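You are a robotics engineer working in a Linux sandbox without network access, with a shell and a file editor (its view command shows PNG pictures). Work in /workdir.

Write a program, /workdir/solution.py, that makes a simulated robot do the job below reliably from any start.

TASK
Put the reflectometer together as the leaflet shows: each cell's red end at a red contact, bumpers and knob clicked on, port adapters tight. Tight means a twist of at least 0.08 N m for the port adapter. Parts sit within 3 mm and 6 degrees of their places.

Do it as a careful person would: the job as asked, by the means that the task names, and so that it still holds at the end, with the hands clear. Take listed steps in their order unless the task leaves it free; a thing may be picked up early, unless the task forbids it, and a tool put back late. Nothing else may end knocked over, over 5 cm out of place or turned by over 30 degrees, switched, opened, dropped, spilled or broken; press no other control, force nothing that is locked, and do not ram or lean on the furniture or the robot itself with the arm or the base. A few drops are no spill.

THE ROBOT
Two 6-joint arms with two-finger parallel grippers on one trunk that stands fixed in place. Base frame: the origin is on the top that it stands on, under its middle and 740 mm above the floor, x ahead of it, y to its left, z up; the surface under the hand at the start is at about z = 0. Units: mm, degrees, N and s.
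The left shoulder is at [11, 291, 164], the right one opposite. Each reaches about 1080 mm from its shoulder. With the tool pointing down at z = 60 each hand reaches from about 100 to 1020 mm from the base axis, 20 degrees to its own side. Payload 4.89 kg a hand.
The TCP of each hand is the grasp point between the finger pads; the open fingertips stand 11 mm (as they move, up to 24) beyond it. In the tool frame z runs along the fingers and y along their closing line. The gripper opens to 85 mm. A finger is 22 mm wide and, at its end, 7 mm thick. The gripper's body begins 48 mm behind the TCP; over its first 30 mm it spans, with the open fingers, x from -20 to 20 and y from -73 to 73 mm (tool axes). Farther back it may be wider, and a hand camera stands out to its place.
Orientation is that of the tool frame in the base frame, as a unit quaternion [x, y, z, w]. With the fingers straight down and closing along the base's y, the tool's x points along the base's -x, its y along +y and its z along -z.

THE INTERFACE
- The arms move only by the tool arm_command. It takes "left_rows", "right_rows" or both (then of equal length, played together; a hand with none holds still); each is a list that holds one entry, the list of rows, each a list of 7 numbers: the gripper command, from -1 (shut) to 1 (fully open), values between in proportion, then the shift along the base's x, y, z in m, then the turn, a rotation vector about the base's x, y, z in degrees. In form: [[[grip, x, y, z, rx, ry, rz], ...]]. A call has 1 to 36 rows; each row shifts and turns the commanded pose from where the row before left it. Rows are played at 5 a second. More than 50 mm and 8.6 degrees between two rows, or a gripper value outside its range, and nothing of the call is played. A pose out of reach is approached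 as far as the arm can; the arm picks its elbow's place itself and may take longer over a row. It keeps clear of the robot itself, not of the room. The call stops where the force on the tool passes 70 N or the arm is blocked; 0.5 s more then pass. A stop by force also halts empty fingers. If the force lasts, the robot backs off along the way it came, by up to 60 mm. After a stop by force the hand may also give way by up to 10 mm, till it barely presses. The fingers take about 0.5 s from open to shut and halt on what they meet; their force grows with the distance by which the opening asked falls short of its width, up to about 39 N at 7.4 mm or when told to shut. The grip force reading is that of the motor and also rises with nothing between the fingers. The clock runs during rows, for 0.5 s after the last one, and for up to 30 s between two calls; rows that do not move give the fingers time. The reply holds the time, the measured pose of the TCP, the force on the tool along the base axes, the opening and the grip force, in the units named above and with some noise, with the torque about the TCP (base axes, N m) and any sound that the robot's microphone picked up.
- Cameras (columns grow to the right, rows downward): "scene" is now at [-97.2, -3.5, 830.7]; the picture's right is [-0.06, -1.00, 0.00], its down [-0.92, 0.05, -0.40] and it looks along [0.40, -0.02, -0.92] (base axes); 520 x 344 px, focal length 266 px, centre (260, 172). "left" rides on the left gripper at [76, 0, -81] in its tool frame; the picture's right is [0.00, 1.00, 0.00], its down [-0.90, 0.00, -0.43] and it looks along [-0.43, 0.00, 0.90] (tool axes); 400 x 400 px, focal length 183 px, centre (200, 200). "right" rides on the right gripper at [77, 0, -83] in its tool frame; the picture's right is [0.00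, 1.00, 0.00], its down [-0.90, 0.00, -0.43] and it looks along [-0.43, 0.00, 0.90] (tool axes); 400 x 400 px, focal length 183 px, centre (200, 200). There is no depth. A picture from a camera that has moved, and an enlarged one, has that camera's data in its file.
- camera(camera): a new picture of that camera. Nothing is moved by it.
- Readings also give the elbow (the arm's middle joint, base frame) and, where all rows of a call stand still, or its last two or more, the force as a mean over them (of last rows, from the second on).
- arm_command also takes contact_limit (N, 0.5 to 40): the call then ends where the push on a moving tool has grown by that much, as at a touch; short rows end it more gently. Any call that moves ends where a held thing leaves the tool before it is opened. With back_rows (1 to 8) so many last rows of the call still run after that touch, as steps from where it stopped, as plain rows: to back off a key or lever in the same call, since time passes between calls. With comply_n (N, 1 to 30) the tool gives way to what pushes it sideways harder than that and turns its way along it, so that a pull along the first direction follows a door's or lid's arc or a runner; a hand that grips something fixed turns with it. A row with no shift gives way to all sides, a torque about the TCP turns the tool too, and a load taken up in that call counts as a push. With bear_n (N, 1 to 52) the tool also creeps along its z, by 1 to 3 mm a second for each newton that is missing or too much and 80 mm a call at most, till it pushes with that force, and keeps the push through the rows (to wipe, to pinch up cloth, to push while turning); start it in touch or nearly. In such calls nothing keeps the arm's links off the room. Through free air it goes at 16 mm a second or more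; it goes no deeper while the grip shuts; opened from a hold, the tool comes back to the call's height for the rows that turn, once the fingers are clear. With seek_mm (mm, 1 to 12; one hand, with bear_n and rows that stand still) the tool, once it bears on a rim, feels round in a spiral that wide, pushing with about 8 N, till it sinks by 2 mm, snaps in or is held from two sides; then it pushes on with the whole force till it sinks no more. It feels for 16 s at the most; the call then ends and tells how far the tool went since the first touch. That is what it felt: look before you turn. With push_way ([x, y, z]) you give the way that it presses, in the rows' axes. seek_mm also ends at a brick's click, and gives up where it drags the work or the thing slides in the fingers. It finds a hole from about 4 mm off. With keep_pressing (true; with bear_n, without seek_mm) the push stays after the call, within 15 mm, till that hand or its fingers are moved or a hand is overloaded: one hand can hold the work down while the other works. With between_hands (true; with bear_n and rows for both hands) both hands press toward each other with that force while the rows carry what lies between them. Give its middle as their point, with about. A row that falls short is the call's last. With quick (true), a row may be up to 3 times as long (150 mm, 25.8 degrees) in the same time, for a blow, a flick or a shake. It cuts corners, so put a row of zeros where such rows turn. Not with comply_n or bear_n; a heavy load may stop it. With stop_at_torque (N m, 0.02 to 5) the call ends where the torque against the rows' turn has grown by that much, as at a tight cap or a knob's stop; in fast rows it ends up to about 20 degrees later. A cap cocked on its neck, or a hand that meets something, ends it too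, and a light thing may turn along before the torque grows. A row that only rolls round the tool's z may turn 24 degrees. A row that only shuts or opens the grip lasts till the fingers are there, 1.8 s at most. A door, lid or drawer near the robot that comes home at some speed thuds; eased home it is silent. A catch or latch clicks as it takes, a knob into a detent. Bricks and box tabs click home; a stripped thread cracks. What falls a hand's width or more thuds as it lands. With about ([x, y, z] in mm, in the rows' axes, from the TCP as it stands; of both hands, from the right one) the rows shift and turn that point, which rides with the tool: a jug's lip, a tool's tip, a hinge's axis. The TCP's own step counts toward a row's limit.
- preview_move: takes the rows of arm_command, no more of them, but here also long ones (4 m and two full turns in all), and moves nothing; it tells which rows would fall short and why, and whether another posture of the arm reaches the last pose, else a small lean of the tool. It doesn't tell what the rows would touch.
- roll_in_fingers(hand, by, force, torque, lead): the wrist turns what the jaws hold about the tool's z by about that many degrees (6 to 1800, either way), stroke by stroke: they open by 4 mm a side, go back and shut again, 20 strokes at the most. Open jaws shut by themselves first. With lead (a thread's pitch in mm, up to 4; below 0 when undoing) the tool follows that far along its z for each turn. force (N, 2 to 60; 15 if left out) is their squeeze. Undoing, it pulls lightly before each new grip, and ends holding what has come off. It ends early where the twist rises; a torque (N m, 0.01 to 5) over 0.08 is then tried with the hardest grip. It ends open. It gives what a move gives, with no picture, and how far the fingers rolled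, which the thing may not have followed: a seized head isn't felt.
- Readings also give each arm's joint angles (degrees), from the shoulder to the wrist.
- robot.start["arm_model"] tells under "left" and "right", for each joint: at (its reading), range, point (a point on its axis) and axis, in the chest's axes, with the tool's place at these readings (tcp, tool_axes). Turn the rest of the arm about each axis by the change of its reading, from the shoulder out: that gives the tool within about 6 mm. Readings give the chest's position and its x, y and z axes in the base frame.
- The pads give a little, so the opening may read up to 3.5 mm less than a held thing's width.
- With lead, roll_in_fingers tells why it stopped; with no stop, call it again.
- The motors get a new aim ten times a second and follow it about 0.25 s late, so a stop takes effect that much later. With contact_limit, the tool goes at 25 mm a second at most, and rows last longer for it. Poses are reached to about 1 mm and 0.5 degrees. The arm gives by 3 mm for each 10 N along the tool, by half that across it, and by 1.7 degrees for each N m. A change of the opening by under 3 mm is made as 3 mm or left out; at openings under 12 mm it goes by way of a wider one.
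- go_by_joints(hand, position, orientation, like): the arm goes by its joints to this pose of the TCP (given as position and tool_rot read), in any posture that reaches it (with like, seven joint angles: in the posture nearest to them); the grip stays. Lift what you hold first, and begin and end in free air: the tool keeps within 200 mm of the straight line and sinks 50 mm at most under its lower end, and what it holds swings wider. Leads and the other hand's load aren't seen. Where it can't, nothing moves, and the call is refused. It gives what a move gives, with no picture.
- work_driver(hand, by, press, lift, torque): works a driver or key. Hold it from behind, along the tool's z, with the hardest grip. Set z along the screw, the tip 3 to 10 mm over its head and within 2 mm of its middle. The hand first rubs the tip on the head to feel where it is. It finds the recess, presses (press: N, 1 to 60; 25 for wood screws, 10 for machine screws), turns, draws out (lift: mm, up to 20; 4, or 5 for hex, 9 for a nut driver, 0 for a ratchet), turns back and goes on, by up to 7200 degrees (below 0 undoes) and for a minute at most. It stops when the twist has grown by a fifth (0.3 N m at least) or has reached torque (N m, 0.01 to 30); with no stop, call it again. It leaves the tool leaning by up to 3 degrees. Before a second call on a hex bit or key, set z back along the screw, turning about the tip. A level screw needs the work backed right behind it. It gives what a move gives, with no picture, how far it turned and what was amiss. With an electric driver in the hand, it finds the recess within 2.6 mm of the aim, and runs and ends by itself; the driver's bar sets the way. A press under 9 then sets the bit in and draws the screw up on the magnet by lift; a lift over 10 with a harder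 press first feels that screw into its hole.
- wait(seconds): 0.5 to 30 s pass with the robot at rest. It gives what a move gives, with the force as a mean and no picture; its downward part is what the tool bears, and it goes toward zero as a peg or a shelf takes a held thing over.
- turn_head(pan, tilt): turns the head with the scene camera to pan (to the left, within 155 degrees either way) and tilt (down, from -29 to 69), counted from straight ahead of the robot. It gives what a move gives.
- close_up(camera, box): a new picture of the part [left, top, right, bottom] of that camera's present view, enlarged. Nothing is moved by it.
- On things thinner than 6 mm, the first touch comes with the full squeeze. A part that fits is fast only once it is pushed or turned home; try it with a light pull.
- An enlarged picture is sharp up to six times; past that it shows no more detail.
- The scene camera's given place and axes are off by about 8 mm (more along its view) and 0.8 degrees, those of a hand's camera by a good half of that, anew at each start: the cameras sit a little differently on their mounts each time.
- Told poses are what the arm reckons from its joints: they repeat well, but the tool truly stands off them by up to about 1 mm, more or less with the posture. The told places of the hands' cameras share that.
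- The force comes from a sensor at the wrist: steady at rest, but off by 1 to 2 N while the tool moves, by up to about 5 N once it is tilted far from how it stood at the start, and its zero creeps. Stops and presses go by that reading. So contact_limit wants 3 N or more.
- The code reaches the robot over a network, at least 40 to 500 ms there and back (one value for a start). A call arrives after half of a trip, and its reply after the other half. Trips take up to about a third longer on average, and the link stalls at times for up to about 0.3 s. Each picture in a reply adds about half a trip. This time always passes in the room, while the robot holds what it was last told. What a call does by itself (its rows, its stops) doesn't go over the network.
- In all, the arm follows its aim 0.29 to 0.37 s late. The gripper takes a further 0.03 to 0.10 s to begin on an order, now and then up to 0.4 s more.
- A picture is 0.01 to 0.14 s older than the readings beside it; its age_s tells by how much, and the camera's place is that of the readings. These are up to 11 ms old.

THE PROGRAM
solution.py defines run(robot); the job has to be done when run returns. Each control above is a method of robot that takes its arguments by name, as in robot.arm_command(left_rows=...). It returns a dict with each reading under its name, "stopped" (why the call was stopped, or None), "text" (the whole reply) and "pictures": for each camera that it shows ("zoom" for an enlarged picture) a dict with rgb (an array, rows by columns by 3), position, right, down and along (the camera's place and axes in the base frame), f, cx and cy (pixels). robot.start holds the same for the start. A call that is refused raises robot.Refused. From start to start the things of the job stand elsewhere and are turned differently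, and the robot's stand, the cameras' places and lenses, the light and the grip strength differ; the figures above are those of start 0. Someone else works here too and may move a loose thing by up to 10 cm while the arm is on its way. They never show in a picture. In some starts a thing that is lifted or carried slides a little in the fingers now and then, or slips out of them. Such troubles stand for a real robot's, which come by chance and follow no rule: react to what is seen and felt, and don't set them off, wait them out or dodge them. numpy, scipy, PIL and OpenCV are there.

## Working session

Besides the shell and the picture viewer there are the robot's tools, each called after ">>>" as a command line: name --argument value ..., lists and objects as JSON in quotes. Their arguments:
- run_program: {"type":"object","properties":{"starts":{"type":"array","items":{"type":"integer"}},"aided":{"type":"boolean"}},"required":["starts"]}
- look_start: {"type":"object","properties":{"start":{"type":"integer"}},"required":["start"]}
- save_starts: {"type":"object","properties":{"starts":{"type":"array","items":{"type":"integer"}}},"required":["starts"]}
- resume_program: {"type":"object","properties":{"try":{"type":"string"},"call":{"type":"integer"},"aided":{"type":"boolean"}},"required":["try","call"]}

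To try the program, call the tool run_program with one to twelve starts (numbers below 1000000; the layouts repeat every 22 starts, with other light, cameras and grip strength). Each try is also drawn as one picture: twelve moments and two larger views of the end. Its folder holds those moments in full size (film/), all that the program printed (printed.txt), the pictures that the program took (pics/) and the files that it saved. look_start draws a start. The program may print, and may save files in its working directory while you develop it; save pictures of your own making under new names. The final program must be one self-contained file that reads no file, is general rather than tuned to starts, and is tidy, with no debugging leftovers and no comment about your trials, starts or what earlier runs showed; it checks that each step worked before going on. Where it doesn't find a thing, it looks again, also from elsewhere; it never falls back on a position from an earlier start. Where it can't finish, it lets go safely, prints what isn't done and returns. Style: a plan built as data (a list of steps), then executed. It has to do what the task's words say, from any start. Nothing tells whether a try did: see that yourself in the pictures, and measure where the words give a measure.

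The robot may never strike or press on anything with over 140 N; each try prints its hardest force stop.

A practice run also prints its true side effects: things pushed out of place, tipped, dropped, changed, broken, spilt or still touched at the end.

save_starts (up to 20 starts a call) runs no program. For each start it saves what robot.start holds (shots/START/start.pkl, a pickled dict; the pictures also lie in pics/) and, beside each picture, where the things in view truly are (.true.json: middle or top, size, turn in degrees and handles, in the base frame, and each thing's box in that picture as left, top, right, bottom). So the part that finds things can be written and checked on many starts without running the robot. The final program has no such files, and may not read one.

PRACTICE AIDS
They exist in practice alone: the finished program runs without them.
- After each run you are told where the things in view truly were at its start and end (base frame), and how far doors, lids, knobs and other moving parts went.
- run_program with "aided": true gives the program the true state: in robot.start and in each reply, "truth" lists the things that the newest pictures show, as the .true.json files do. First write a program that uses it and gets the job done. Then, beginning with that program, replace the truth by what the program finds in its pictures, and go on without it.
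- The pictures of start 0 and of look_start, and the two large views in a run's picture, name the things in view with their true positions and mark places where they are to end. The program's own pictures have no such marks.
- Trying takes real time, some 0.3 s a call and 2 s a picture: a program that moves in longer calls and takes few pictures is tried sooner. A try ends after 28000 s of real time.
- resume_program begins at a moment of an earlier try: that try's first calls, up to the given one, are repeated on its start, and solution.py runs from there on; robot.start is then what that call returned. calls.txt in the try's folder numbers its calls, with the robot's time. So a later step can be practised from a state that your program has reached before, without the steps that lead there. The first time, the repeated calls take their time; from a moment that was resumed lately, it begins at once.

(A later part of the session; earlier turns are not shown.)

```bash
cd /workdir && cat src/30_vision* 
```

```text
# --------------------------------------------------------------------------- fitting models to pictures

def likeliest(options):
    """Sorts (something, merit, ...) options, the best first."""
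    return sorted(options, key=lambda option: -option[1])


def features(rgb):
    """Brightness and two colour opponents, scaled so that shading counts for less than hue."""
    r, g, b = np.moveaxis(np.asarray(rgb, np.float32), -1, 0)
    level = np.maximum(np.maximum(r, g), b) + 25
    return np.stack([0.5 * np.log(level), (r - g) / level, ((r + g) / 2 - b) / level], -1)


def sharp_lines(traits):
    """How clearly a sharp edge of any contrast passes each pixel, as a vector at twice the angle of its normal."""
    def squared_slope(image):
        return np.sum((cv2.Sobel(image, -1, 1, 0) + 1j * cv2.Sobel(image, -1, 0, 1)) ** 2, 2) / 64

    slope = squared_slope(traits)
    sharpness = abs(slope) ** 0.5 - 1.2 * abs(squared_slope(cv2.GaussianBlur(traits, (0, 0), 2.5))) ** 0.5
    grain = max(0.003, 1.5 * np.percentile(sharpness, 75))
    return np.float32(unit(np.dstack([slope.real, slope.imag])) * np.clip(sharpness / grain / 2 - 0.5, 0, 1)[..., None])


class View:
    """A picture with its camera's pose, corrected by the error of the camera's mount."""

    def __init__(self, picture, mount, gain=1.0):
        left, _, right = np.linalg.svd(np.column_stack([picture[k] for k in ("right", "down", "along")]))
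        self.told = frame(left @ right, picture["position"])
        self.focal, self.centre = picture["f"], np.array([picture["cx"], picture["cy"]]) - 0.5
        self.robot, self.lines = [], None
        rgb = np.asarray(picture["rgb"], np.float32)
        glare = np.clip((rgb.min(2, keepdims=True) - 215) / 30, 0, 1)
        gain = np.float32(gain)
        self.set_colours(rgb * (gain + glare * (gain.max() - gain)))
        self.set_mount(mount)

    @property
    def well_lit(self):
        return self.lines is None

    def set_colours(self, rgb):
        self.rgb, self.size = rgb, np.array(rgb.shape[1::-1])
        self.traits = features(cv2.GaussianBlur(rgb, (0, 0), 0.8))

    def set_mount(self, mount):
        self.pose = self.told @ mount
        self.eye = self.pose[:3, 3]

    def shrunk(self, factor):
        if factor < 1.2:
            return self
        small = copy.copy(self)
        small.set_colours(cv2.resize(self.rgb, None, fx=1 / factor, fy=1 / factor, interpolation=cv2.INTER_AREA))
        small.focal, small.centre = self.focal / factor, (self.centre + 0.5) / factor - 0.5
        if not self.well_lit:
            lines = cv2.GaussianBlur(self.lines, (0, 0), 0.5 * factor) * max(1.0, 0.8 * factor)
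            small.lines = cv2.resize(lines, None, fx=1 / factor, fy=1 / factor, interpolation=cv2.INTER_AREA)
        return small

    def badly_lit(self, point, scale=3.5):
        """The view, at most so many pixels to the mm, for a thing whose edges may show with any contrast."""
        dim = copy.copy(self.shrunk(float(self.scale(point)) / scale))
        dim.lines = sharp_lines(dim.traits)
        return dim

    def unbounded(self):
        """The same camera with no edge to its picture and no robot in it, to count what could show."""
        wide = copy.copy(self)
        wide.centre, wide.size, wide.robot = self.centre + 1e4, self.size + 2e4, []
        return wide

    def project(self, points):
        local = (np.asarray(points, float) - self.eye) @ self.pose[:3, :3]
        return local[..., :2] / np.maximum(local[..., 2:], 1.0) * self.focal + self.centre

    def scale(self, points):
        """Pixels for each mm at these points."""
        return self.focal / np.maximum((np.asarray(points, float) - self.eye) @ self.pose[:3, 2], 1.0)

    def rays(self, pixels):
        flat = (np.asarray(pixels, float) - self.centre) / self.focal
        return unit(np.concatenate([flat, np.ones_like(flat[..., :1])], -1)) @ self.pose[:3, :3].T

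    def on_plane(self, pixels, z):
        rays = self.rays(pixels)
        return self.eye + rays * ((z - self.eye[2]) / np.minimum(rays[..., 2:], -1e-3))

    def inside(self, pixels, margin=0):
        return np.all((pixels >= margin) & (pixels <= self.size - 1 - margin), -1)


def sample(image, pixels):
    return cv2.remap(image, np.asarray(pixels, np.float32), None, cv2.INTER_LINEAR,
                     borderMode=cv2.BORDER_REPLICATE)


class Outline:
    """The edges of a posed model that a view should show, each with the contrast to be expected."""

    def __init__(self, view, solids, pose, others, palette=PAINT, most=1500):
        eye = carry(inv(pose), view.eye)
        points, tangents = (np.vstack(each) for each in zip(*(solid.edges(eye) for solid in solids)))
        world = carry(pose, points)
        pixels, scale = view.project(world), view.scale(world)
        along = view.project(world + tangents @ pose[:3, :3].T) - pixels
        normals = unit(along[:, ::-1] * [1, -1])
        index = np.flatnonzero(view.inside(pixels, 4) & (norm(along, axis=1) > 0.25 * scale))
        aside = normals[index] * np.maximum(0.4 * scale[index], 0.8)[:, None]
        rays = view.rays(np.vstack([pixels[index] + aside, pixels[index] - aside]))
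        hits = cast([(solids, pose), *others, *view.robot], view.eye, rays, palette)
        depth, colour, owner, facing, mirror = (np.array(np.split(each, 2)) for each in hits)
        behind, slack = depth - norm(world[index] - view.eye, axis=1), 1.5 + 2.0 / scale[index]
        own, sides = (owner == 0) & (abs(behind) < 2 * slack), features(colour)
        contrast, bend = sides[0] - sides[1], norm(facing[0] - facing[1], axis=1)
        crease = own.all(0) & (norm(contrast[:, 1:], axis=1) < 0.2)
        rim, rounded = crease & (sides[..., 0].max(0) > 2.65), crease & (bend > 0.1) & (bend < 0.72)
        strength = norm(contrast, axis=1) + 0.1 * ~(crease | view.well_lit)
        keep = own.any(0) & (own | (behind > -slack)).all(0) & (strength > 0.07) & ~rounded
        keep &= rim | ~(mirror.any(0) & view.well_lit)
        keep &= np.cumsum(keep) % (keep.sum() // most + 1) == 0
        self.view, self.index = view, index[keep]
        self.points, self.normals, self.scale = points[self.index], normals[self.index], scale[self.index]
        self.strength = np.minimum(strength, np.where(~crease & view.well_lit, 0.45, 0.15))[keep]
        self.way = unit(contrast[keep]).astype(np.float32)

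    def response(self, pixels, normals):
        """How much of the expected contrast shows at pixels (edges by trials by 2)."""
        if not self.view.well_lit:
            (a, b), (x, y) = np.moveaxis(sample(self.view.lines, pixels), -1, 0), np.moveaxis(normals, -1, 0)
            return a * (x * x - y * y) + 2 * b * x * y - abs(b * (x * x - y * y) / 2 - a * x * y)
        change = sample(self.view.traits, pixels + 1.5 * normals) - sample(self.view.traits, pixels - 1.5 * normals)
        wanted = np.einsum("etc,ec->et", change, self.way)
        stray = np.sqrt(np.maximum(np.einsum("etc,etc->et", change, change) - wanted ** 2, 0))
        return (wanted - 0.4 * stray) / self.strength[:, None]

    def match(self, pose, reach):
        """The pixel at which each edge is found within reach (mm), and whether it is."""
        pixels = self.view.project(carry(pose, self.points))
        span = np.maximum(reach * self.scale, 1.5)
        steps = np.arange(-math.ceil(2 * span.max()) - 3, math.ceil(2 * span.max()) + 4) / 2
        normals = self.normals[:, None]
        line = pixels[:, None] + steps[:, None] * normals
        response = self.response(line, normals)
        peak = (response >= np.roll(response, 1, 1)) & (response >= np.roll(response, -1, 1))
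        away = abs(steps) / span[:, None]
        merit = np.where(peak & (away <= 1), np.minimum(response, 0.8) * (1 - 0.4 * away), 0)
        best, rows = merit.argmax(1), np.arange(len(pixels))
        found = (merit[rows, best] > 0) & (response[rows, best] > np.maximum(0.2, 0.025 / self.strength))
        slope = norm(sample(self.view.rgb, line + normals) - sample(self.view.rgb, line - normals), axis=-1)
        slope = slope * (abs(steps - steps[best][:, None]) <= 1.5)
        weight = np.maximum(slope - 0.6 * slope.max(1, keepdims=True), 0) + 1e-9
        return pixels + self.normals * (weight @ steps / weight.sum(1))[:, None], found

    def share_found(self, pose, reach):
        return self.strength @ self.match(pose, reach)[1] / self.strength.sum() if len(self.points) else 0.0


def likeliest_outline(view, solids, pose, others, reach):
    outlines = [Outline(view, solids, pose, others, palette) for palette in palettes(solids)]
    return max(outlines, key=lambda each: each.share_found(pose, reach)) if outlines[1:] else outlines[0]


def steps_within(limit, stride):
    return np.arange(-int(limit / stride), int(limit / stride) + 1) * stride


def scan(view, solids, poses, shifts, others):
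    """Of similar poses, each tried with all the shifts, the one where most edges show, and their share."""
    best = poses[len(poses) // 2], 0.0
    outlines = [Outline(view, solids, best[0], others, palette, 240) for palette in palettes(solids)]
    for outline, pose in itertools.product([each for each in outlines if len(each.points) >= 8], poses):
        pixels = view.project(carry(pose, outline.points)[:, None] + shifts)
        response = np.clip(outline.response(pixels, outline.normals[:, None]), -0.15, 0.7)
        share = outline.strength @ response / outline.strength.sum() / 0.7
        if share.max() > best[1]:
            best = shifted(pose, shifts[share.argmax()]), share.max()
    return best


def sweep(view, solids, pose, others, reach, swing=0.0, rise=0.0):
    """The pose within reach (mm), swing (degrees of yaw) and rise (mm) where most edges show, and their share."""
    scale = float(view.scale(pose[:3, 3]))
    step = max(1.6 / scale, reach / 12)
    small, size = view.shrunk(step * scale / 1.6), max(norm(solid.points, axis=1).max() for solid in solids)
    toward = (view.eye - pose[:3, 3]) / max(view.eye[2] - pose[2, 3], 50)
    shifts = np.array([(x, y, 0) for x, y in itertools.product(steps_within(reach, step), repeat=2)
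                       if math.hypot(x, y) <= reach + step / 2])
    lifts = steps_within(rise, 1.3 * step / size * max(view.eye[2] - pose[2, 3], 50))
    sectors = np.array_split(steps_within(swing, math.degrees(1.3 * step / size)), int(swing / 26) + 1)
    return likeliest(scan(small, solids, [frame(at(yaw=yaw) @ pose, pose[:3, 3] + lift * toward)
                                          for yaw in yaws for lift in lifts], shifts, others)
                     for yaws in sectors if len(yaws))[0]


def edge_equations(outline, pose, targets):
    """Distances (mm) from model edges to found ones, and their slopes by part pose and by mount."""
    view = outline.view
    world = carry(pose, outline.points)
    local = carry(inv(view.pose), world)
    misses = np.sum((targets - view.project(world)) * outline.normals, 1) / outline.scale
    slope = np.c_[outline.normals, -np.sum(outline.normals * local[:, :2], 1) / local[:, 2]]
    own = slope @ view.pose[:3, :3].T @ pose[:3, :3]
    return misses, np.c_[own, np.radians(np.cross(outline.points, own)),
                         -slope, -np.radians(np.cross(local, slope))]


Fit = namedtuple("Fit", "pose support edges mount")
FLAT = (20, 20, 0, 0, 0, 20)


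def fit(views, solids, pose, others=(), freedom=FLAT, reach=2.0, mount_freedom=(0,) * 6):
    """Fits a model to its edges in the views.

    The freedoms say how far (mm, degrees) the part's pose and the camera's mount may be off.
    The support is the share of the expected edges that show where the fitted model has them.
    """
    spread = np.array([*freedom, *mount_freedom], float)
    mount, moved = inv(views[0].told) @ views[0].pose, np.zeros(12)
    support, edges = 0.0, 0
    for searches in ((reach, 0.6 * reach), (0.4 * reach, 0.6)):
        outlines = [likeliest_outline(view, solids, pose, others, searches[0]) for view in views]
        outlines = [o for o in outlines if len(o.points)]
        edges = sum(len(o.points) for o in outlines)
        if edges < 8:
            return Fit(pose, 0.0, edges, mount)
        strength = np.concatenate([o.strength for o in outlines])
        grain = np.concatenate([np.maximum(0.7 / o.scale, 0.25) for o in outlines])
        for search in searches:
            targets, found = zip(*(o.match(pose, search) for o in outlines))
            found = np.concatenate(found)
            for _ in range(4):
                parts = [edge_equations(o, pose, t) for o, t in zip(outlines, targets)]
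                misses, slopes = (np.concatenate(each) for each in zip(*parts))
                limit = np.maximum(grain, 0.4 * search)
                weight = found * strength / (1 + (misses / limit) ** 2) ** 2 / grain ** 2
                slopes = slopes * spread
                step = np.linalg.solve(slopes.T @ (slopes * weight[:, None]) + np.eye(12),
                                       slopes.T @ (weight * misses) - moved)
                moved += step
                step *= spread
                pose = nudged(pose, step[:6])
                if any(mount_freedom):
                    mount = mount @ frame(spin(step[9:]), step[6:9])
                    for view in views:
                        view.set_mount(mount)
        support = float(strength @ (found & (abs(misses) < 1.6 * grain)) / strength.sum())
    return Fit(pose, support, edges, mount)


def surface(view, solids, pose, others, palette=PAINT):
    """Pixels all over what shows of a posed model, but for mirrors, and the colours that the model gives them."""
    pixels = view.project(carry(pose, np.vstack([solid.points for solid in solids])))
    grid = np.stack(np.meshgrid(*np.linspace(pixels.min(0), pixels.max(0), 22).T), -1).reshape(-1, 2)
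    grid = grid[view.inside(grid)]
    hits = cast([(solids, pose), *others, *view.robot], view.eye, view.rays(grid), palette)
    own = (hits.owner == 0) & ~hits.mirror
    return grid[own], hits.colour[own]


def has_hue(view, pixels, colours):
    seen, due = sample(view.traits, pixels[None])[0, :, 1:], features(colours)[:, 1:]
    return norm(seen - due, axis=1) < 0.16 + np.minimum(0.7 * norm(due, axis=1), 0.3)


def likeness(view, solids, pose, others):
    """The share of a posed model's visible surface that has the hue which the model gives it."""
    surfaces = [surface(view, solids, pose, others, palette) for palette in palettes(solids)]
    return max([0.0] + [has_hue(view, pixels, colours).mean() for pixels, colours in surfaces if len(pixels) >= 20])


def novelty(view, solids, pose, others):
    """The share of a posed model's visible surface where no other thing would account for what is seen."""
    pixels, _ = surface(view, solids, pose, others)
    hits = cast([*others, *view.robot], view.eye, view.rays(pixels))
    return np.mean((hits.owner < 0) | ~has_hue(view, pixels, hits.colour)) if len(pixels) else 0.0
```

```bash
cd /workdir && cat src/40_survey* src/50_arm*
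```

```text
# --------------------------------------------------------------------------- finding things

WORK_AREA = np.array([[-70, -680], [730, 680]])
BEFORE_LEAFLET = np.array([[-560, -545], [150, 545]])
HUES = {"red": (-18, 9, 0.5), "orange": (9, 31, 0.5), "yellow": (31, 68, 0.28), "green": (90, 165, 0.25),
        "teal": (172, 208, 0.38), "blue": (212, 250, 0.5)}


@dataclass(eq=False)
class Thing:
    kind: Kind
    pose: np.ndarray
    seen_close: bool = False
    tries: int = 0

    @property
    def body(self):
        return self.kind.solids, self.pose

    @property
    def cloud(self):
        return carry(self.pose, self.kind.cloud)

    @property
    def askew(self):
        return self.kind.righted or tilt_of(self.pose) > 4

    def count_in(self, things):
        """How many of the things are this part at this place."""
        return sum(other.kind.part is self.kind.part and norm((other.pose - self.pose)[:2, 3]) < 15 for other in things)

    def level(self, eye):
        """Takes a thing that was seen to lie nearly level, or nearly on the bench, to do just that."""
        middle = UP * self.kind.size[2] / 2
        if tilt_of(self.pose) < (1.5 if self.kind.large else 4):
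            self.pose = at(*carry(self.pose, middle) - middle, yaw_of(self.pose))
            if self.pose[2, 3] < 2.5:
                sight = eye - self.pose[:3, 3]
                self.pose = shifted(self.pose, -sight * self.pose[2, 3] / sight[2])


def white_balance(view):
    """The gains that give the bench its nominal colour in a view that shows much of it."""
    grid = np.stack(np.meshgrid(*np.linspace([0, 0], view.size - 1, 70).T), -1).reshape(-1, 2)
    ground = view.on_plane(grid, 0)
    colours = sample(view.rgb, grid[None, (abs(ground[:, 0] - 280) < 220) & (abs(ground[:, 1]) < 450)])[0] + 1
    colours = colours[np.ptp(colours, axis=1) < 0.35 * colours.max(1)]
    low, high = np.percentile(colours[:, 1], [55, 80])
    return np.array(PAINT["table"]) / np.median(colours[(colours[:, 1] >= low) & (colours[:, 1] <= high)], axis=0)


class Chart:
    """A view redrawn as from straight above, a pixel to the mm, and the coloured patches in it."""

    def __init__(self, view, area, z=12.0):
        self.view, self.corner, self.z, self.known = view, np.array(area[0], int), z, {}
        x, y = np.meshgrid(*(np.arange(int(a), int(b)) for a, b in zip(*area)))
        self.points = np.stack([x, y, np.full(x.shape, z)], -1)
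        pixels = view.project(self.points)
        self.valid = view.inside(pixels)
        self.rgb = cv2.GaussianBlur(sample(view.rgb, pixels), (0, 0), 0.7)
        self.hue, self.saturation, self.value = cv2.split(cv2.cvtColor(self.rgb, cv2.COLOR_RGB2HSV))

    def masks(self, tint):
        if tint in HUES:
            low, high, least = HUES[tint]
            return [((self.hue - low) % 360 < high - low) & (self.saturation > least) & (self.value > 45)]
        grey = self.saturation < 0.3
        if tint == "warm":
            return [grey & (cv2.blur(self.rgb[..., 0] - self.rgb[..., 2], (5, 5)) > -0.025 * self.value)]
        if tint == "bright":
            return [grey & (self.value > level) for level in (165, 195)]
        ground = cv2.medianBlur(np.clip(self.value / 1.5, 0, 255).astype(np.uint8), 61) * 1.5 + 1
        ratio = self.value / ground
        return [grey & (ratio > 1.3), (ratio > 1.15) | (ratio < 0.7), grey & ((ratio > 1.08) | (ratio < 0.8))]

    def patches_in(self, mask, trim):
        """The middle, yaw, length and width of each patch of a mask, without what is thinner than trim."""
        mask = cv2.morphologyEx((mask & self.valid).astype(np.uint8), cv2.MORPH_CLOSE, np.ones((3, 3)))
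        mask = cv2.morphologyEx(mask, cv2.MORPH_OPEN, np.ones((trim, trim)))
        for contour in cv2.findContours(mask, cv2.RETR_LIST, cv2.CHAIN_APPROX_SIMPLE)[0]:
            middle, sides, yaw = cv2.minAreaRect(contour)
            if min(sides) >= 5 and cv2.contourArea(contour, True) <= 0:
                yield np.r_[self.corner + middle, self.z], yaw + 90 * (sides[1] > sides[0]), max(sides), min(sides)

    def patches(self, tint):
        if tint not in self.known:
            self.known[tint] = [each for mask in self.masks(tint) for trim in (1, 5)
                                for each in self.patches_in(mask, trim)]
        return self.known[tint]

    def strangers(self, part, things):
        """The middles of the patches of a part's tint that no known thing accounts for, the likeliest first."""
        view, points = self.view, self.points[::2, ::2]
        rays = unit(points - view.eye).reshape(-1, 3)
        _, colour, owner, _, _ = cast([thing.body for thing in things] + view.robot, view.eye, rays)
        change = features(self.rgb[::2, ::2]).reshape(-1, 3) - features(colour)
        for index in np.unique(owner):
            change[owner == index, 0] -= np.clip(np.median(change[owner == index, 0]), -0.6, 0.15)
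            change[owner == index] *= index < 0 or index < len(things) and things[index].kind is not LEAFLET
        shaded = cv2.dilate(np.uint8(owner >= 0).reshape(points.shape[:2]), np.ones((15, 15))).ravel() > 0
        change[shaded & (change[:, 0] < 0), 0] *= 0.4
        strange = cv2.resize(norm(change, axis=1).reshape(points.shape[:2]), self.valid.shape[::-1])
        tinted = np.any([mask for tint in part.tint.split() for mask in self.masks(tint)], axis=0)
        found, strength = [], np.minimum(cv2.blur(strange, (9, 9)), 0.4)
        for middle, _, long, wide in self.patches_in(tinted & (strange > 0.13), 6):
            mismatch = abs(math.log(long * wide / part.size[0] / part.size[1]))
            if mismatch < 2 and long < 2.4 * part.radius + 25:
                found.append((middle, sample(strength, [[middle[:2] - self.corner]])[0, 0] - mismatch / 8))
        return [middle for middle, _ in likeliest(found)]

    def guesses(self, kind):
        """Rough poses of what might be things of a kind, each with how far off (mm, degrees) it may be."""
        guesses = []
        for middle, yaw, long, wide in itertools.chain(*map(self.patches, kind.tint.split())):
            if (0.6 * kind.size[0] < long < 1.15 * kind.size[0] + 22 and 0.4 * kind.size[1] < wide < kind.size[1] + 26
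                    and all(norm(middle[:2] - pose[:2, 3]) > 5 for pose, _, _ in guesses)):
                swing = kind.period and (90 if long < 1.35 * wide else min(600 / kind.radius, 25))
                guesses += [(at(*middle[:2], 0, yaw + turn), 10 + kind.radius / 8, swing)
                            for turn in (0, 180)[:1 + (kind.period == 360)]]
        return guesses


def confirm(view, kind, pose, others, loose_height=False):
    """Fits a resting thing to a view from a pose close by; gives its pose and how well it is borne out."""
    tilt = 6 if kind is BOARD else 3 * (kind is CELL and loose_height)
    freedom = kind.freedom((20, 20, 10 * loose_height), (tilt, tilt, 20))
    if kind.large:
        pose = fit([view.shrunk(2)], kind.solids, pose, others, freedom, 6).pose
    result = fit([view], kind.solids, pose, others, freedom)
    seen = min(1.0, 2.5 * result.edges / max(len(Outline(view.unbounded(), kind.solids, result.pose, ()).points), 1))
    return result.pose, seen * result.support * min(1.0, likeness(view, kind.solids, result.pose, others) / 0.7)


def find_leaflet(view):
    """The leaflet on its easel, known by the pattern of dark pictures on its paper."""
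    face = np.array(list(itertools.product(range(6, 330, 12), range(-198, 200, 12), [3])))
    ink = np.all(abs(face[:, None, :2] - LEAFLET_PICTURES) < (24, 42), axis=2).any(1) | (face[:, 0] > 303)
    small, found = view.shrunk(8), []
    for x, yaw in itertools.product(range(300, 700, 8), range(-12, 13, 3)):
        places = np.array([(x, y, 0) for y in range(-400, 400, 8)])
        pixels = small.project(carry(at(yaw=yaw) @ LEAFLET_SLOPE, face) + places[:, None])
        seen = sample(small.traits[..., 0], pixels)
        match = unit(seen - seen.mean(1, keepdims=True)) @ unit(ink.mean() - ink)
        found.append((at(*places[match.argmax()], yaw), match.max()))
    pose, match = likeliest(found)[0]
    note("leaflet", pose, match)  #DEV
    edges = fit([view.badly_lit(pose[:3, 3], 0.4)], LEAFLET.solids, pose, (), (6, 6, 0, 0, 0, 2), 14)
    return edges.pose if match > 0.45 else None


def find_shell(chart, kind, last_seen=None):
    """The back shell with what has been fitted to it, from two posts diagonally apart or near where it last was."""
    posts = []
    for middle, _, long, _ in chart.patches("orange"):
        if 12 < long < 60 and all(norm(middle - other) > 8 for other in posts):
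            posts.append(middle)
    view, slant, found = chart.view, math.degrees(math.atan2(*POSTS[0][::-1])), []
    for a, b in itertools.combinations((view.on_plane(view.project(post), 22) for post in posts), 2):
        if abs(norm(b - a) / norm(POSTS[0]) - 2) < 0.15:
            for turn in (slant, -slant, 180 + slant, 180 - slant):
                pose = at(*(a + b)[:2] / 2, 0, math.degrees(math.atan2(*(b - a)[1::-1])) + turn)
                found.append(sweep(view.shrunk(2), kind.solids, pose, (), 12, 3))
    for x, y in itertools.product(steps_within(80, 80), repeat=2) if last_seen else ():
        found.append(sweep(view.shrunk(2), kind.solids, shifted(last_seen.pose, (x, y, 0)), (), 58, 6))
    found = [confirm(view, kind, sweep(view, kind.solids, pose, (), 6, 2, 25)[0], (), True)
             for pose, _ in likeliest(found)[:4]]
    note("shell", *[each[1] for each in found])  #DEV
    return likeliest([(None, 0.5), *found])[0][0]


def find_loose(chart, kind, things):
    """The things of a kind that a chart shows besides the known things, the likeliest first."""
    view, others, trials = chart.view, [thing.body for thing in things], []
    for pose, reach, swing in chart.guesses(kind):
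        ray = unit(pose[:3, 3] + UP * chart.z - view.eye)
        owner = cast(others + view.robot, view.eye, ray[None])[2][0]
        under = things[owner].kind if 0 <= owner < len(things) else None
        if owner < 0 or under in (TRAY, STAND) and kind.tint in HUES or kind.radius > 60 and under in LOOSE:
            floor = 14 if kind is BOARD else 5 * (under in (TRAY, STAND))
            trials.append(sweep(view, kind.solids, shifted(pose, ray * floor / ray[2]), others, reach, swing))
    trials = [confirm(view, kind, pose, others, kind.large)
              for pose, share in likeliest(trials)[:2 * kind.count + 4] if share > 0.15]
    found = []
    for pose, merit in likeliest(trials):
        note("  candidate", kind.name, pose[:3, 3], yaw_of(pose), merit)  #DEV
        if merit > 0.5 and all(norm((thing.pose - pose)[:2, 3]) > 0.8 * kind.size[1] for thing in found):
            found.append(Thing(kind, pose))
    return found


def find_slid(view, solids, pads, others, twist):
    """Fits a part that may have slid and pivoted between the pads; a small pivot is the likelier."""
    slides = np.array(list(itertools.product(steps_within(8, 0.6), [0], steps_within(8, 0.6)))) @ pads[:3, :3].T
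    coarse, pitches = view.shrunk(2), sorted(steps_within(20, 2), key=abs)
    starts = [scan(coarse, solids, [pads @ frame(spin([0, pitch, 0]))], slides, others) for pitch in pitches]
    fits = [fit([view], solids, start, others, (2, 1, 2, 0.5, 3, twist))
            for start, _ in starts[:1] + likeliest(starts[1:])[:3]]
    return max(fits, key=lambda each: each.support - norm(spin_of(inv(pads) @ each.pose)) / 120)


def right_way_up(view, thing):
    """A thing's kind, or the kind that it is when turned over, by the print on a box's top or the bore in a foot."""
    part, (long, _, high) = thing.kind.part, thing.kind.size
    if part.twin is None or thing.kind not in (part, part.twin):
        return thing.kind
    grid = np.stack(np.meshgrid(steps_within(0.27 * long, 0.4), steps_within(5.6, 0.4), high), -1)[:, :, 0]
    level = sample(view.traits, view.project(carry(thing.pose, grid)))[..., 0]
    darkness = np.percentile(cv2.morphologyEx(level, cv2.MORPH_BLACKHAT, np.ones((25, 25))), 93)
    note("mark", thing.kind.name, darkness)  #DEV
    return part if (darkness > 0.08) == bool(part.period) else part.twin


def find_fallen(views, part, point, others):
    """The ways in which a part may lie at a point, anyhow and on anything, by two views; the likeliest first."""
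    top, trials = views[0], []
    sharp = [view.badly_lit(point) for view in views]
    coarse, fine = ([view.shrunk(float(view.scale(point)) / scale) for view in sharp] for scale in (1, 2))
    for kind in part.lies:
        free, on_bench = kind.freedom((8, 8, 8), (10, 10, 10)), kind.freedom((8, 8, 0.2), (0.5, 0.5, 10))
        tilts = {tuple(kind.turns * (x, y, 0) * (10 if part.large else 25)) for x in (0, 1, -1) for y in (0, 1, -1)}
        seeds = likeliest(sweep(view, kind.solids, at(*point[:2], z, yaw), (), 18 + part.radius / 3, kind.period and 45)
                          for view in (top, fine[0]) for z in (0, 25) for yaw in range(0, kind.period or 1, 90))
        leaning = likeliest(sweep(fine[0], kind.solids, seed @ kind.tilted(tilt), (), 8, kind.period and 8)
                            for seed, _ in seeds[:4] for tilt in sorted(tilts))
        raised = [fit(coarse, kind.solids, frame(pose, top.on_plane(top.project(pose[:3, 3]), z)), (), free, 5)
                  for pose, _ in leaning[:4] + seeds[:2] for z in range(0, 60, 10)]
        starts = [(rough.pose, free) for rough in likeliest(raised)[:3]]
        for start, freedom in starts + [(seed, on_bench) for seed, _ in seeds if seed[2, 3] == 0][:4]:
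            pose = fit(fine, kind.solids, start, (), freedom).pose
            if carry(pose, kind.cloud)[:, 2].min() > -5:
                support = np.mean([fit([view], kind.solids, pose, (), kind.freedom((0.5,) * 3, (1,) * 3), 1.2).support
                                   for view in fine])
                clear = len(Outline(fine[0], kind.solids, shifted(pose, UP * 2), others).points)
                clear /= max(len(Outline(fine[0].unbounded(), kind.solids, pose, ()).points), 1)
                merit = support * min(1.0, likeness(top, kind.solids, pose, others) / 0.7) * min(1.0, clear / 0.6)
                merit += 0.15 * novelty(top, kind.solids, pose, others) + 0.05 * (freedom is on_bench)
                note("  fallen?", part.lies.index(kind), pose, support, clear, merit, "flat" * (freedom is on_bench))  #DEV
                trials.append((Thing(kind, pose, True), merit))
    return [thing for thing, merit in likeliest(trials) if merit > 0.62]
# --------------------------------------------------------------------------- the arms

UPPER_ARM, FOREARM, SIDESTEP, WRIST_LINK, TOOL_LENGTH = 425, 392, 134, 100, 242
DOWN = frame(np.diag([-1.0, 1.0, -1.0]))
HEAD_POST = np.array([[0, 0, 0, 55], *([5 - z / 9, 0, z, 27] for z in range(40, 600, 25))], float)


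class Setback(Exception):
    """Something did not go as planned, and the step has to be taken up again."""


class Lost(Setback):
    """A part has left the fingers or the place where it lay; it was last known to be near a point."""

    def __init__(self, message, point):
        super().__init__(message)
        self.point = point


def tip_reach(opening):
    """How far the fingertips stand beyond the TCP."""
    return math.sqrt(57 ** 2 - (opening / 2 - 6) ** 2) - 33


def hand_boxes(opening):
    """The hand in its tool frame: pads, fingers, knuckles and links on both sides, then body, camera and wrist."""
    half, tip = opening / 2, tip_reach(opening)
    side = np.array([[(-11, half, tip - 37), (11, half + 7.3, tip)],
                     [(-8, half + 7, tip - 12), (8, half + 10.3, tip - 4)],
                     [(-8, half + 7, tip - 37), (8, half + 13.3, tip - 12)],
                     [(-19, half + 1, tip - 62), (19, half + 28, tip - 36)],
                     [(-19, 0, -90), (19, max(61, half + 31), -48)]])
    middle = [[(-38, -43, -142), (38, 43, -70)], [(38, -24, -125), (98, 24, -84)], [(-45, -45, -300), (45, 45, -140)]]
    return np.concatenate([side, np.sort(side * [1, -1, 1], axis=1), middle])


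def hand_solids(opening):
    return [box(*(low + high)[:2] / 2, *(high - low)[:2] + 1, low[2], high[2] + 0.8, "finger")
            for low, high in hand_boxes(opening + 1)[:-3]]


def between(start, end, share):
    return frame(spin(share * spin_of(end @ inv(start))) @ start[:3, :3], start[:3, 3] + share * (end - start)[:3, 3])


class Arm:
    """One arm with its gripper and camera, what it was last told and what it holds."""

    def __init__(self, rig, name):
        self.rig, self.name, self.side = rig, name, 1 if name == "right" else -1
        self.shoulder = np.add(rig.state["arm_model"][name]["point"][0], rig.state["chest position"])
        self.aim, self.grip = self.pose, 1.0
        self.mount, self.gain, self.calibrated = np.eye(4), None, False
        self.held, self.hold, self.width = None, None, 0.0
        picture = rig.state["pictures"].get(name) or rig.call("camera", camera=name)["pictures"][name]
        self.lens = View(picture, self.mount)
        self.camera = inv(self.pose) @ self.lens.told
        self.rest = self.pose_at([-160 * self.side, 430, 300, 0, 0, 0])
        self.resting_limbs = self.limbs(self.rest)

    @property
    def pose(self):
        return frame(Rotation.from_quat(self.reading("tool_rot")).as_matrix(), self.reading("position"))

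    @property
    def load(self):
        return Thing(self.held, self.pose @ self.hold, True)

    def reading(self, what):
        return self.rig.state[f"{self.name}_{what}"]

    def posture(self, tool):
        """A tool pose as the arm's heading, its reach, the height, the wrist's roll and the tool's slant."""
        x, y, _ = tool[:3, 3] - TOOL_LENGTH * tool[:3, 2] - self.shoulder
        reach = math.sqrt(max(x * x + y * y - SIDESTEP ** 2, 0))
        heading = wrap(math.degrees(math.atan2(y, x) - self.side * math.atan2(SIDESTEP, reach)))
        axes = at(yaw=-heading)[:3, :3] @ tool[:3, :3]
        link = unit(np.array([-axes[2, 2], 0, axes[0, 2]]))
        roll = math.degrees(math.atan2(-link @ axes[:, 1], -link @ axes[:, 0]))
        return np.array([heading, reach, tool[2, 3], roll, *axes[:2, 2]])

    def pose_at(self, posture):
        heading, reach, height, roll, x, y = posture
        along = np.array([x, y, -math.sqrt(1 - x * x - y * y)])
        back = unit(np.array([along[2], 0, -along[0]]))
        tool = frame(np.column_stack([back, np.cross(along, back), along]),
                     (reach + TOOL_LENGTH * x, self.side * SIDESTEP + TOOL_LENGTH * y, height))
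        return at(*self.shoulder[:2], 0, heading) @ tool @ at(yaw=-roll)

    def limbs(self, tool):
        """Balls (x, y, z, radius) that fill the arm from its foot to its wrist, or None if out of reach."""
        heading, reach, _, roll, x, _ = self.posture(tool)
        link, level = unit(np.array([-tool[2, 2], x])), self.shoulder[2]
        out, up = np.array([reach, tool[2, 3] - TOOL_LENGTH * tool[2, 2] - level]) - WRIST_LINK * link
        span = math.hypot(out, up)
        if not 157 < span < 805 or reach < 60 or abs(roll) > 171 or tool[2, 2] > -0.45:
            return None
        angle = math.atan2(up, out) + math.acos((span ** 2 + UPPER_ARM ** 2 - FOREARM ** 2) / (2 * span * UPPER_ARM))
        ahead, above = UPPER_ARM * math.cos(angle), level + UPPER_ARM * math.sin(angle)
        joints = np.array([[0, 0, 0, 76], [0, 0, 70, 60], [0, 0, level, 60], [0, 138, level, 62],
                           [ahead, 138, above, 58], [ahead, 7, above, 55], [out, 7, level + up, 42]], float)
        balls = np.vstack([np.linspace(a, b, int(norm(b - a) / 35) + 2) for a, b in zip(joints, joints[1:])])
        return np.c_[carry(at(*self.shoulder[:2], 0, heading), balls[:, :3] * [1, self.side, 1]), balls[:, 3]]

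    def swing(self, start, end):
        """The way between two poses that turns the arm about its foot, as a function of the share gone."""
        a, b = self.posture(start), self.posture(end)
        return lambda share: self.pose_at(a + share * (b - a))

    def rows(self, poses, start):
        return [[self.grip, *((b - a)[:3, 3] / 1000).tolist(), *spin_of(b @ inv(a)).tolist()]
                for a, b in zip([start, *poses], poses)]

    def play(self, poses, **options):
        """Leads the tool through poses, one to a row; tells whether it got to the last."""
        for first in range(0, len(poses), 36):
            rows = self.rows(poses[first:first + 36], self.aim)
            stopped = self.rig.call("arm_command", **{self.name + "_rows": [rows]}, **options)["stopped"]
            self.aim = poses[first + len(rows) - 1]
            if stopped or norm((self.aim - self.pose)[:3, 3]) > 25:
                self.aim, stopped = self.pose, stopped or "it fell behind"
            if self.held and ("left the tool" in (stopped or "") or self.reading("opening") < 0.4 * self.width):
                kind, self.held = self.held, None
                raise Lost(f"the {kind.name} slipped out of the fingers", self.pose[:3, 3])
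            if stopped:
                return False
        return True

    def path(self, start, end, pace, first=5):
        """Poses, one to a row, that gather speed and slow down again between two poses."""
        near = norm((end - start)[:3, 3]) < 100 and norm(spin_of(end @ inv(start))) < 10
        way = functools.partial(between, start, end) if near else self.swing(start, end)
        rows = np.array(self.rows([way(i / 12) for i in range(1, 13)], start))
        length = 12.6 * max(1000 * norm(rows[:, 1:4], axis=1).max(), 5.5 * norm(rows[:, 4:], axis=1).max())
        for count in itertools.count(1):
            speed = np.minimum(12 * np.minimum(np.arange(count), np.arange(count)[::-1]) + first, pace)
            if speed.sum() >= length:
                return [way(share) for share in np.cumsum(speed) / speed.sum()]

    def go(self, *goals, pace=45.0):
        """Moves through free air by way of the goals."""
        for _ in range(3):
            poses = [pose for ends in zip([self.aim, *goals], goals) for pose in self.path(*ends, pace)]
            if not self.play(poses + poses[-1:]):
                break
            miss = inv(self.aim) @ self.pose
            if norm(miss[:3, 3]) < 2.5 and norm(spin_of(miss)) < 1.5:
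                self.aim = between(self.aim, self.pose, 0.2)
                return
            self.aim, goals = self.pose, goals[-1:]
        raise Setback(f"the {self.name} arm did not get where it was sent")

    def creep(self, goal, pace, limit):
        """Moves straight toward a pose until the push on the tool grows by limit; tells whether it got there."""
        count = max(1, math.ceil(norm((goal - self.aim)[:3, 3]) / pace))
        poses = [between(self.aim, goal, (i + 1) / count) for i in range(count)]
        if self.play(poses, contact_limit=limit) and norm((goal - self.pose)[:3, 3]) < 4:
            return True
        self.aim = self.pose
        return False

    def yielding(self, tool, **arguments):
        """Makes a call in which the arm goes its own way, and reckons where that has left its aim."""
        reply = self.rig.call(tool, **arguments)
        self.aim = shifted(self.pose, -0.35 * UP * max(0, self.reading("wrist_force")[2]))
        return reply

    def bear(self, force, rows=3, **options):
        """Presses straight down."""
        return self.yielding("arm_command", **{self.name + "_rows": [self.rows([self.aim] * rows, self.aim)]},
                             bear_n=force, push_way=[0, 0, -1], **options)

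    def can_go(self, *goals):
        """Asks the robot whether it could pass through the goals without meeting itself."""
        poses = []
        for start, end in zip([self.aim, *goals], goals):
            change = abs(self.posture(end) - self.posture(start))
            count = 1 + int(max(change[0] / 22, change[3] / 70))
            poses += [self.swing(start, end)((i + 1) / count) for i in range(count)]
        try:
            return "fall short" not in self.rig.robot.preview_move(
                **{self.name + "_rows": [self.rows(poses[:36], self.aim)]})["text"]
        except self.rig.robot.Refused:
            return True

    def set_opening(self, opening):
        """Sets the opening that the fingers take during the next move."""
        self.grip = float(np.clip(opening / 42.5 - 1, -1, 1))

    def jaws(self, opening):
        self.set_opening(opening)
        self.play([self.aim])
        return self.reading("opening")

    def look(self, points=None, margin=0.0):
        """A picture from the hand's camera, enlarged to the points and a margin (mm) round them."""
        if points is None:
            picture = self.rig.call("camera", camera=self.name)["pictures"][self.name]
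        else:
            lens = self.lens
            lens.told = self.pose @ self.camera
            lens.set_mount(self.mount)
            pixels, spare = lens.project(points), margin * lens.scale(points)[:, None]
            low, high = np.maximum((pixels - spare).min(0), 0), np.minimum((pixels + spare).max(0), lens.size)
            side = int(np.clip(max(high - low), lens.size[0] / 6 + 1, lens.size[0] * 0.8))
            left, top = (int(v) for v in np.clip((low + high - side) / 2, 0, lens.size - side))
            picture = self.rig.call("close_up", camera=self.name,
                                    box=[left, top, left + side, top + side])["pictures"]["zoom"]
        if self.gain is None:
            self.gain = white_balance(View(picture, self.mount))
        view = View(picture, self.mount, self.gain)
        view.robot = [(hand_solids(self.reading("opening")), self.pose)]
        record(self, picture, view)  #DEV
        return view


class Rig:
    """The robot with its latest readings, its two arms and the camera on its head."""

    def __init__(self, robot):
        self.robot, self.state = robot, dict(robot.start)
        self.arms = [Arm(self, "right"), Arm(self, "left")]
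        self.mount = np.eye(4)

    def call(self, tool, **arguments):
        try:
            reply = getattr(self.robot, tool)(**arguments)
        except self.robot.Refused as refusal:
            raise Setback(f"{tool} was refused: {refusal}") from refusal
        self.state.update(reply)
        return reply

    def other(self, arm):
        return self.arms[arm is self.arms[0]]

    def overview(self, zoom=4):
        """The bench as the head sees it, pieced together from enlarged pictures."""
        whole = self.call("camera", camera="scene")["pictures"]["scene"]
        plain, rgb = View(whole, self.mount), cv2.resize(np.float32(whole["rgb"]), None, fx=zoom, fy=zoom)
        tile = plain.size // zoom
        far, near = plain.project([[640, 0, 0], [-40, 0, 0]])[:, 1]
        for top in np.linspace(far, near - tile[1], math.ceil((near - far) / tile[1] - 0.15)):
            middle = plain.on_plane([plain.centre[0], top + tile[1] / 2], 0)[0]
            first, last = plain.project([[middle, 620, 0], [middle, -620, 0]])[:, 0]
            count = math.ceil((last - first) / tile[0])
            for left in np.linspace(first, last - tile[0], count):
                x, y = (int(v) for v in np.clip([left, top], 0, plain.size - tile))
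                part = self.call("close_up", camera="scene",
                                 box=[x, y, x + int(tile[0]), y + int(tile[1])])["pictures"]["zoom"]
                exposure = plain.rgb[y:y + tile[1], x:x + tile[0]].mean() / np.mean(part["rgb"])
                k = zoom * whole["f"] / part["f"]
                warp = [[k, 0, zoom * whole["cx"] - 0.5 - k * (part["cx"] - 0.5)],
                        [0, k, zoom * whole["cy"] - 0.5 - k * (part["cy"] - 0.5)]]
                cv2.warpAffine(np.float32(part["rgb"] * exposure), np.array(warp), rgb.shape[1::-1], rgb,
                               borderMode=cv2.BORDER_TRANSPARENT)
        picture = dict(whole, rgb=rgb, **{key: zoom * whole[key] for key in ("f", "cx", "cy")})
        record(None, picture, None)  #DEV
        return View(picture, self.mount, white_balance(plain))
```

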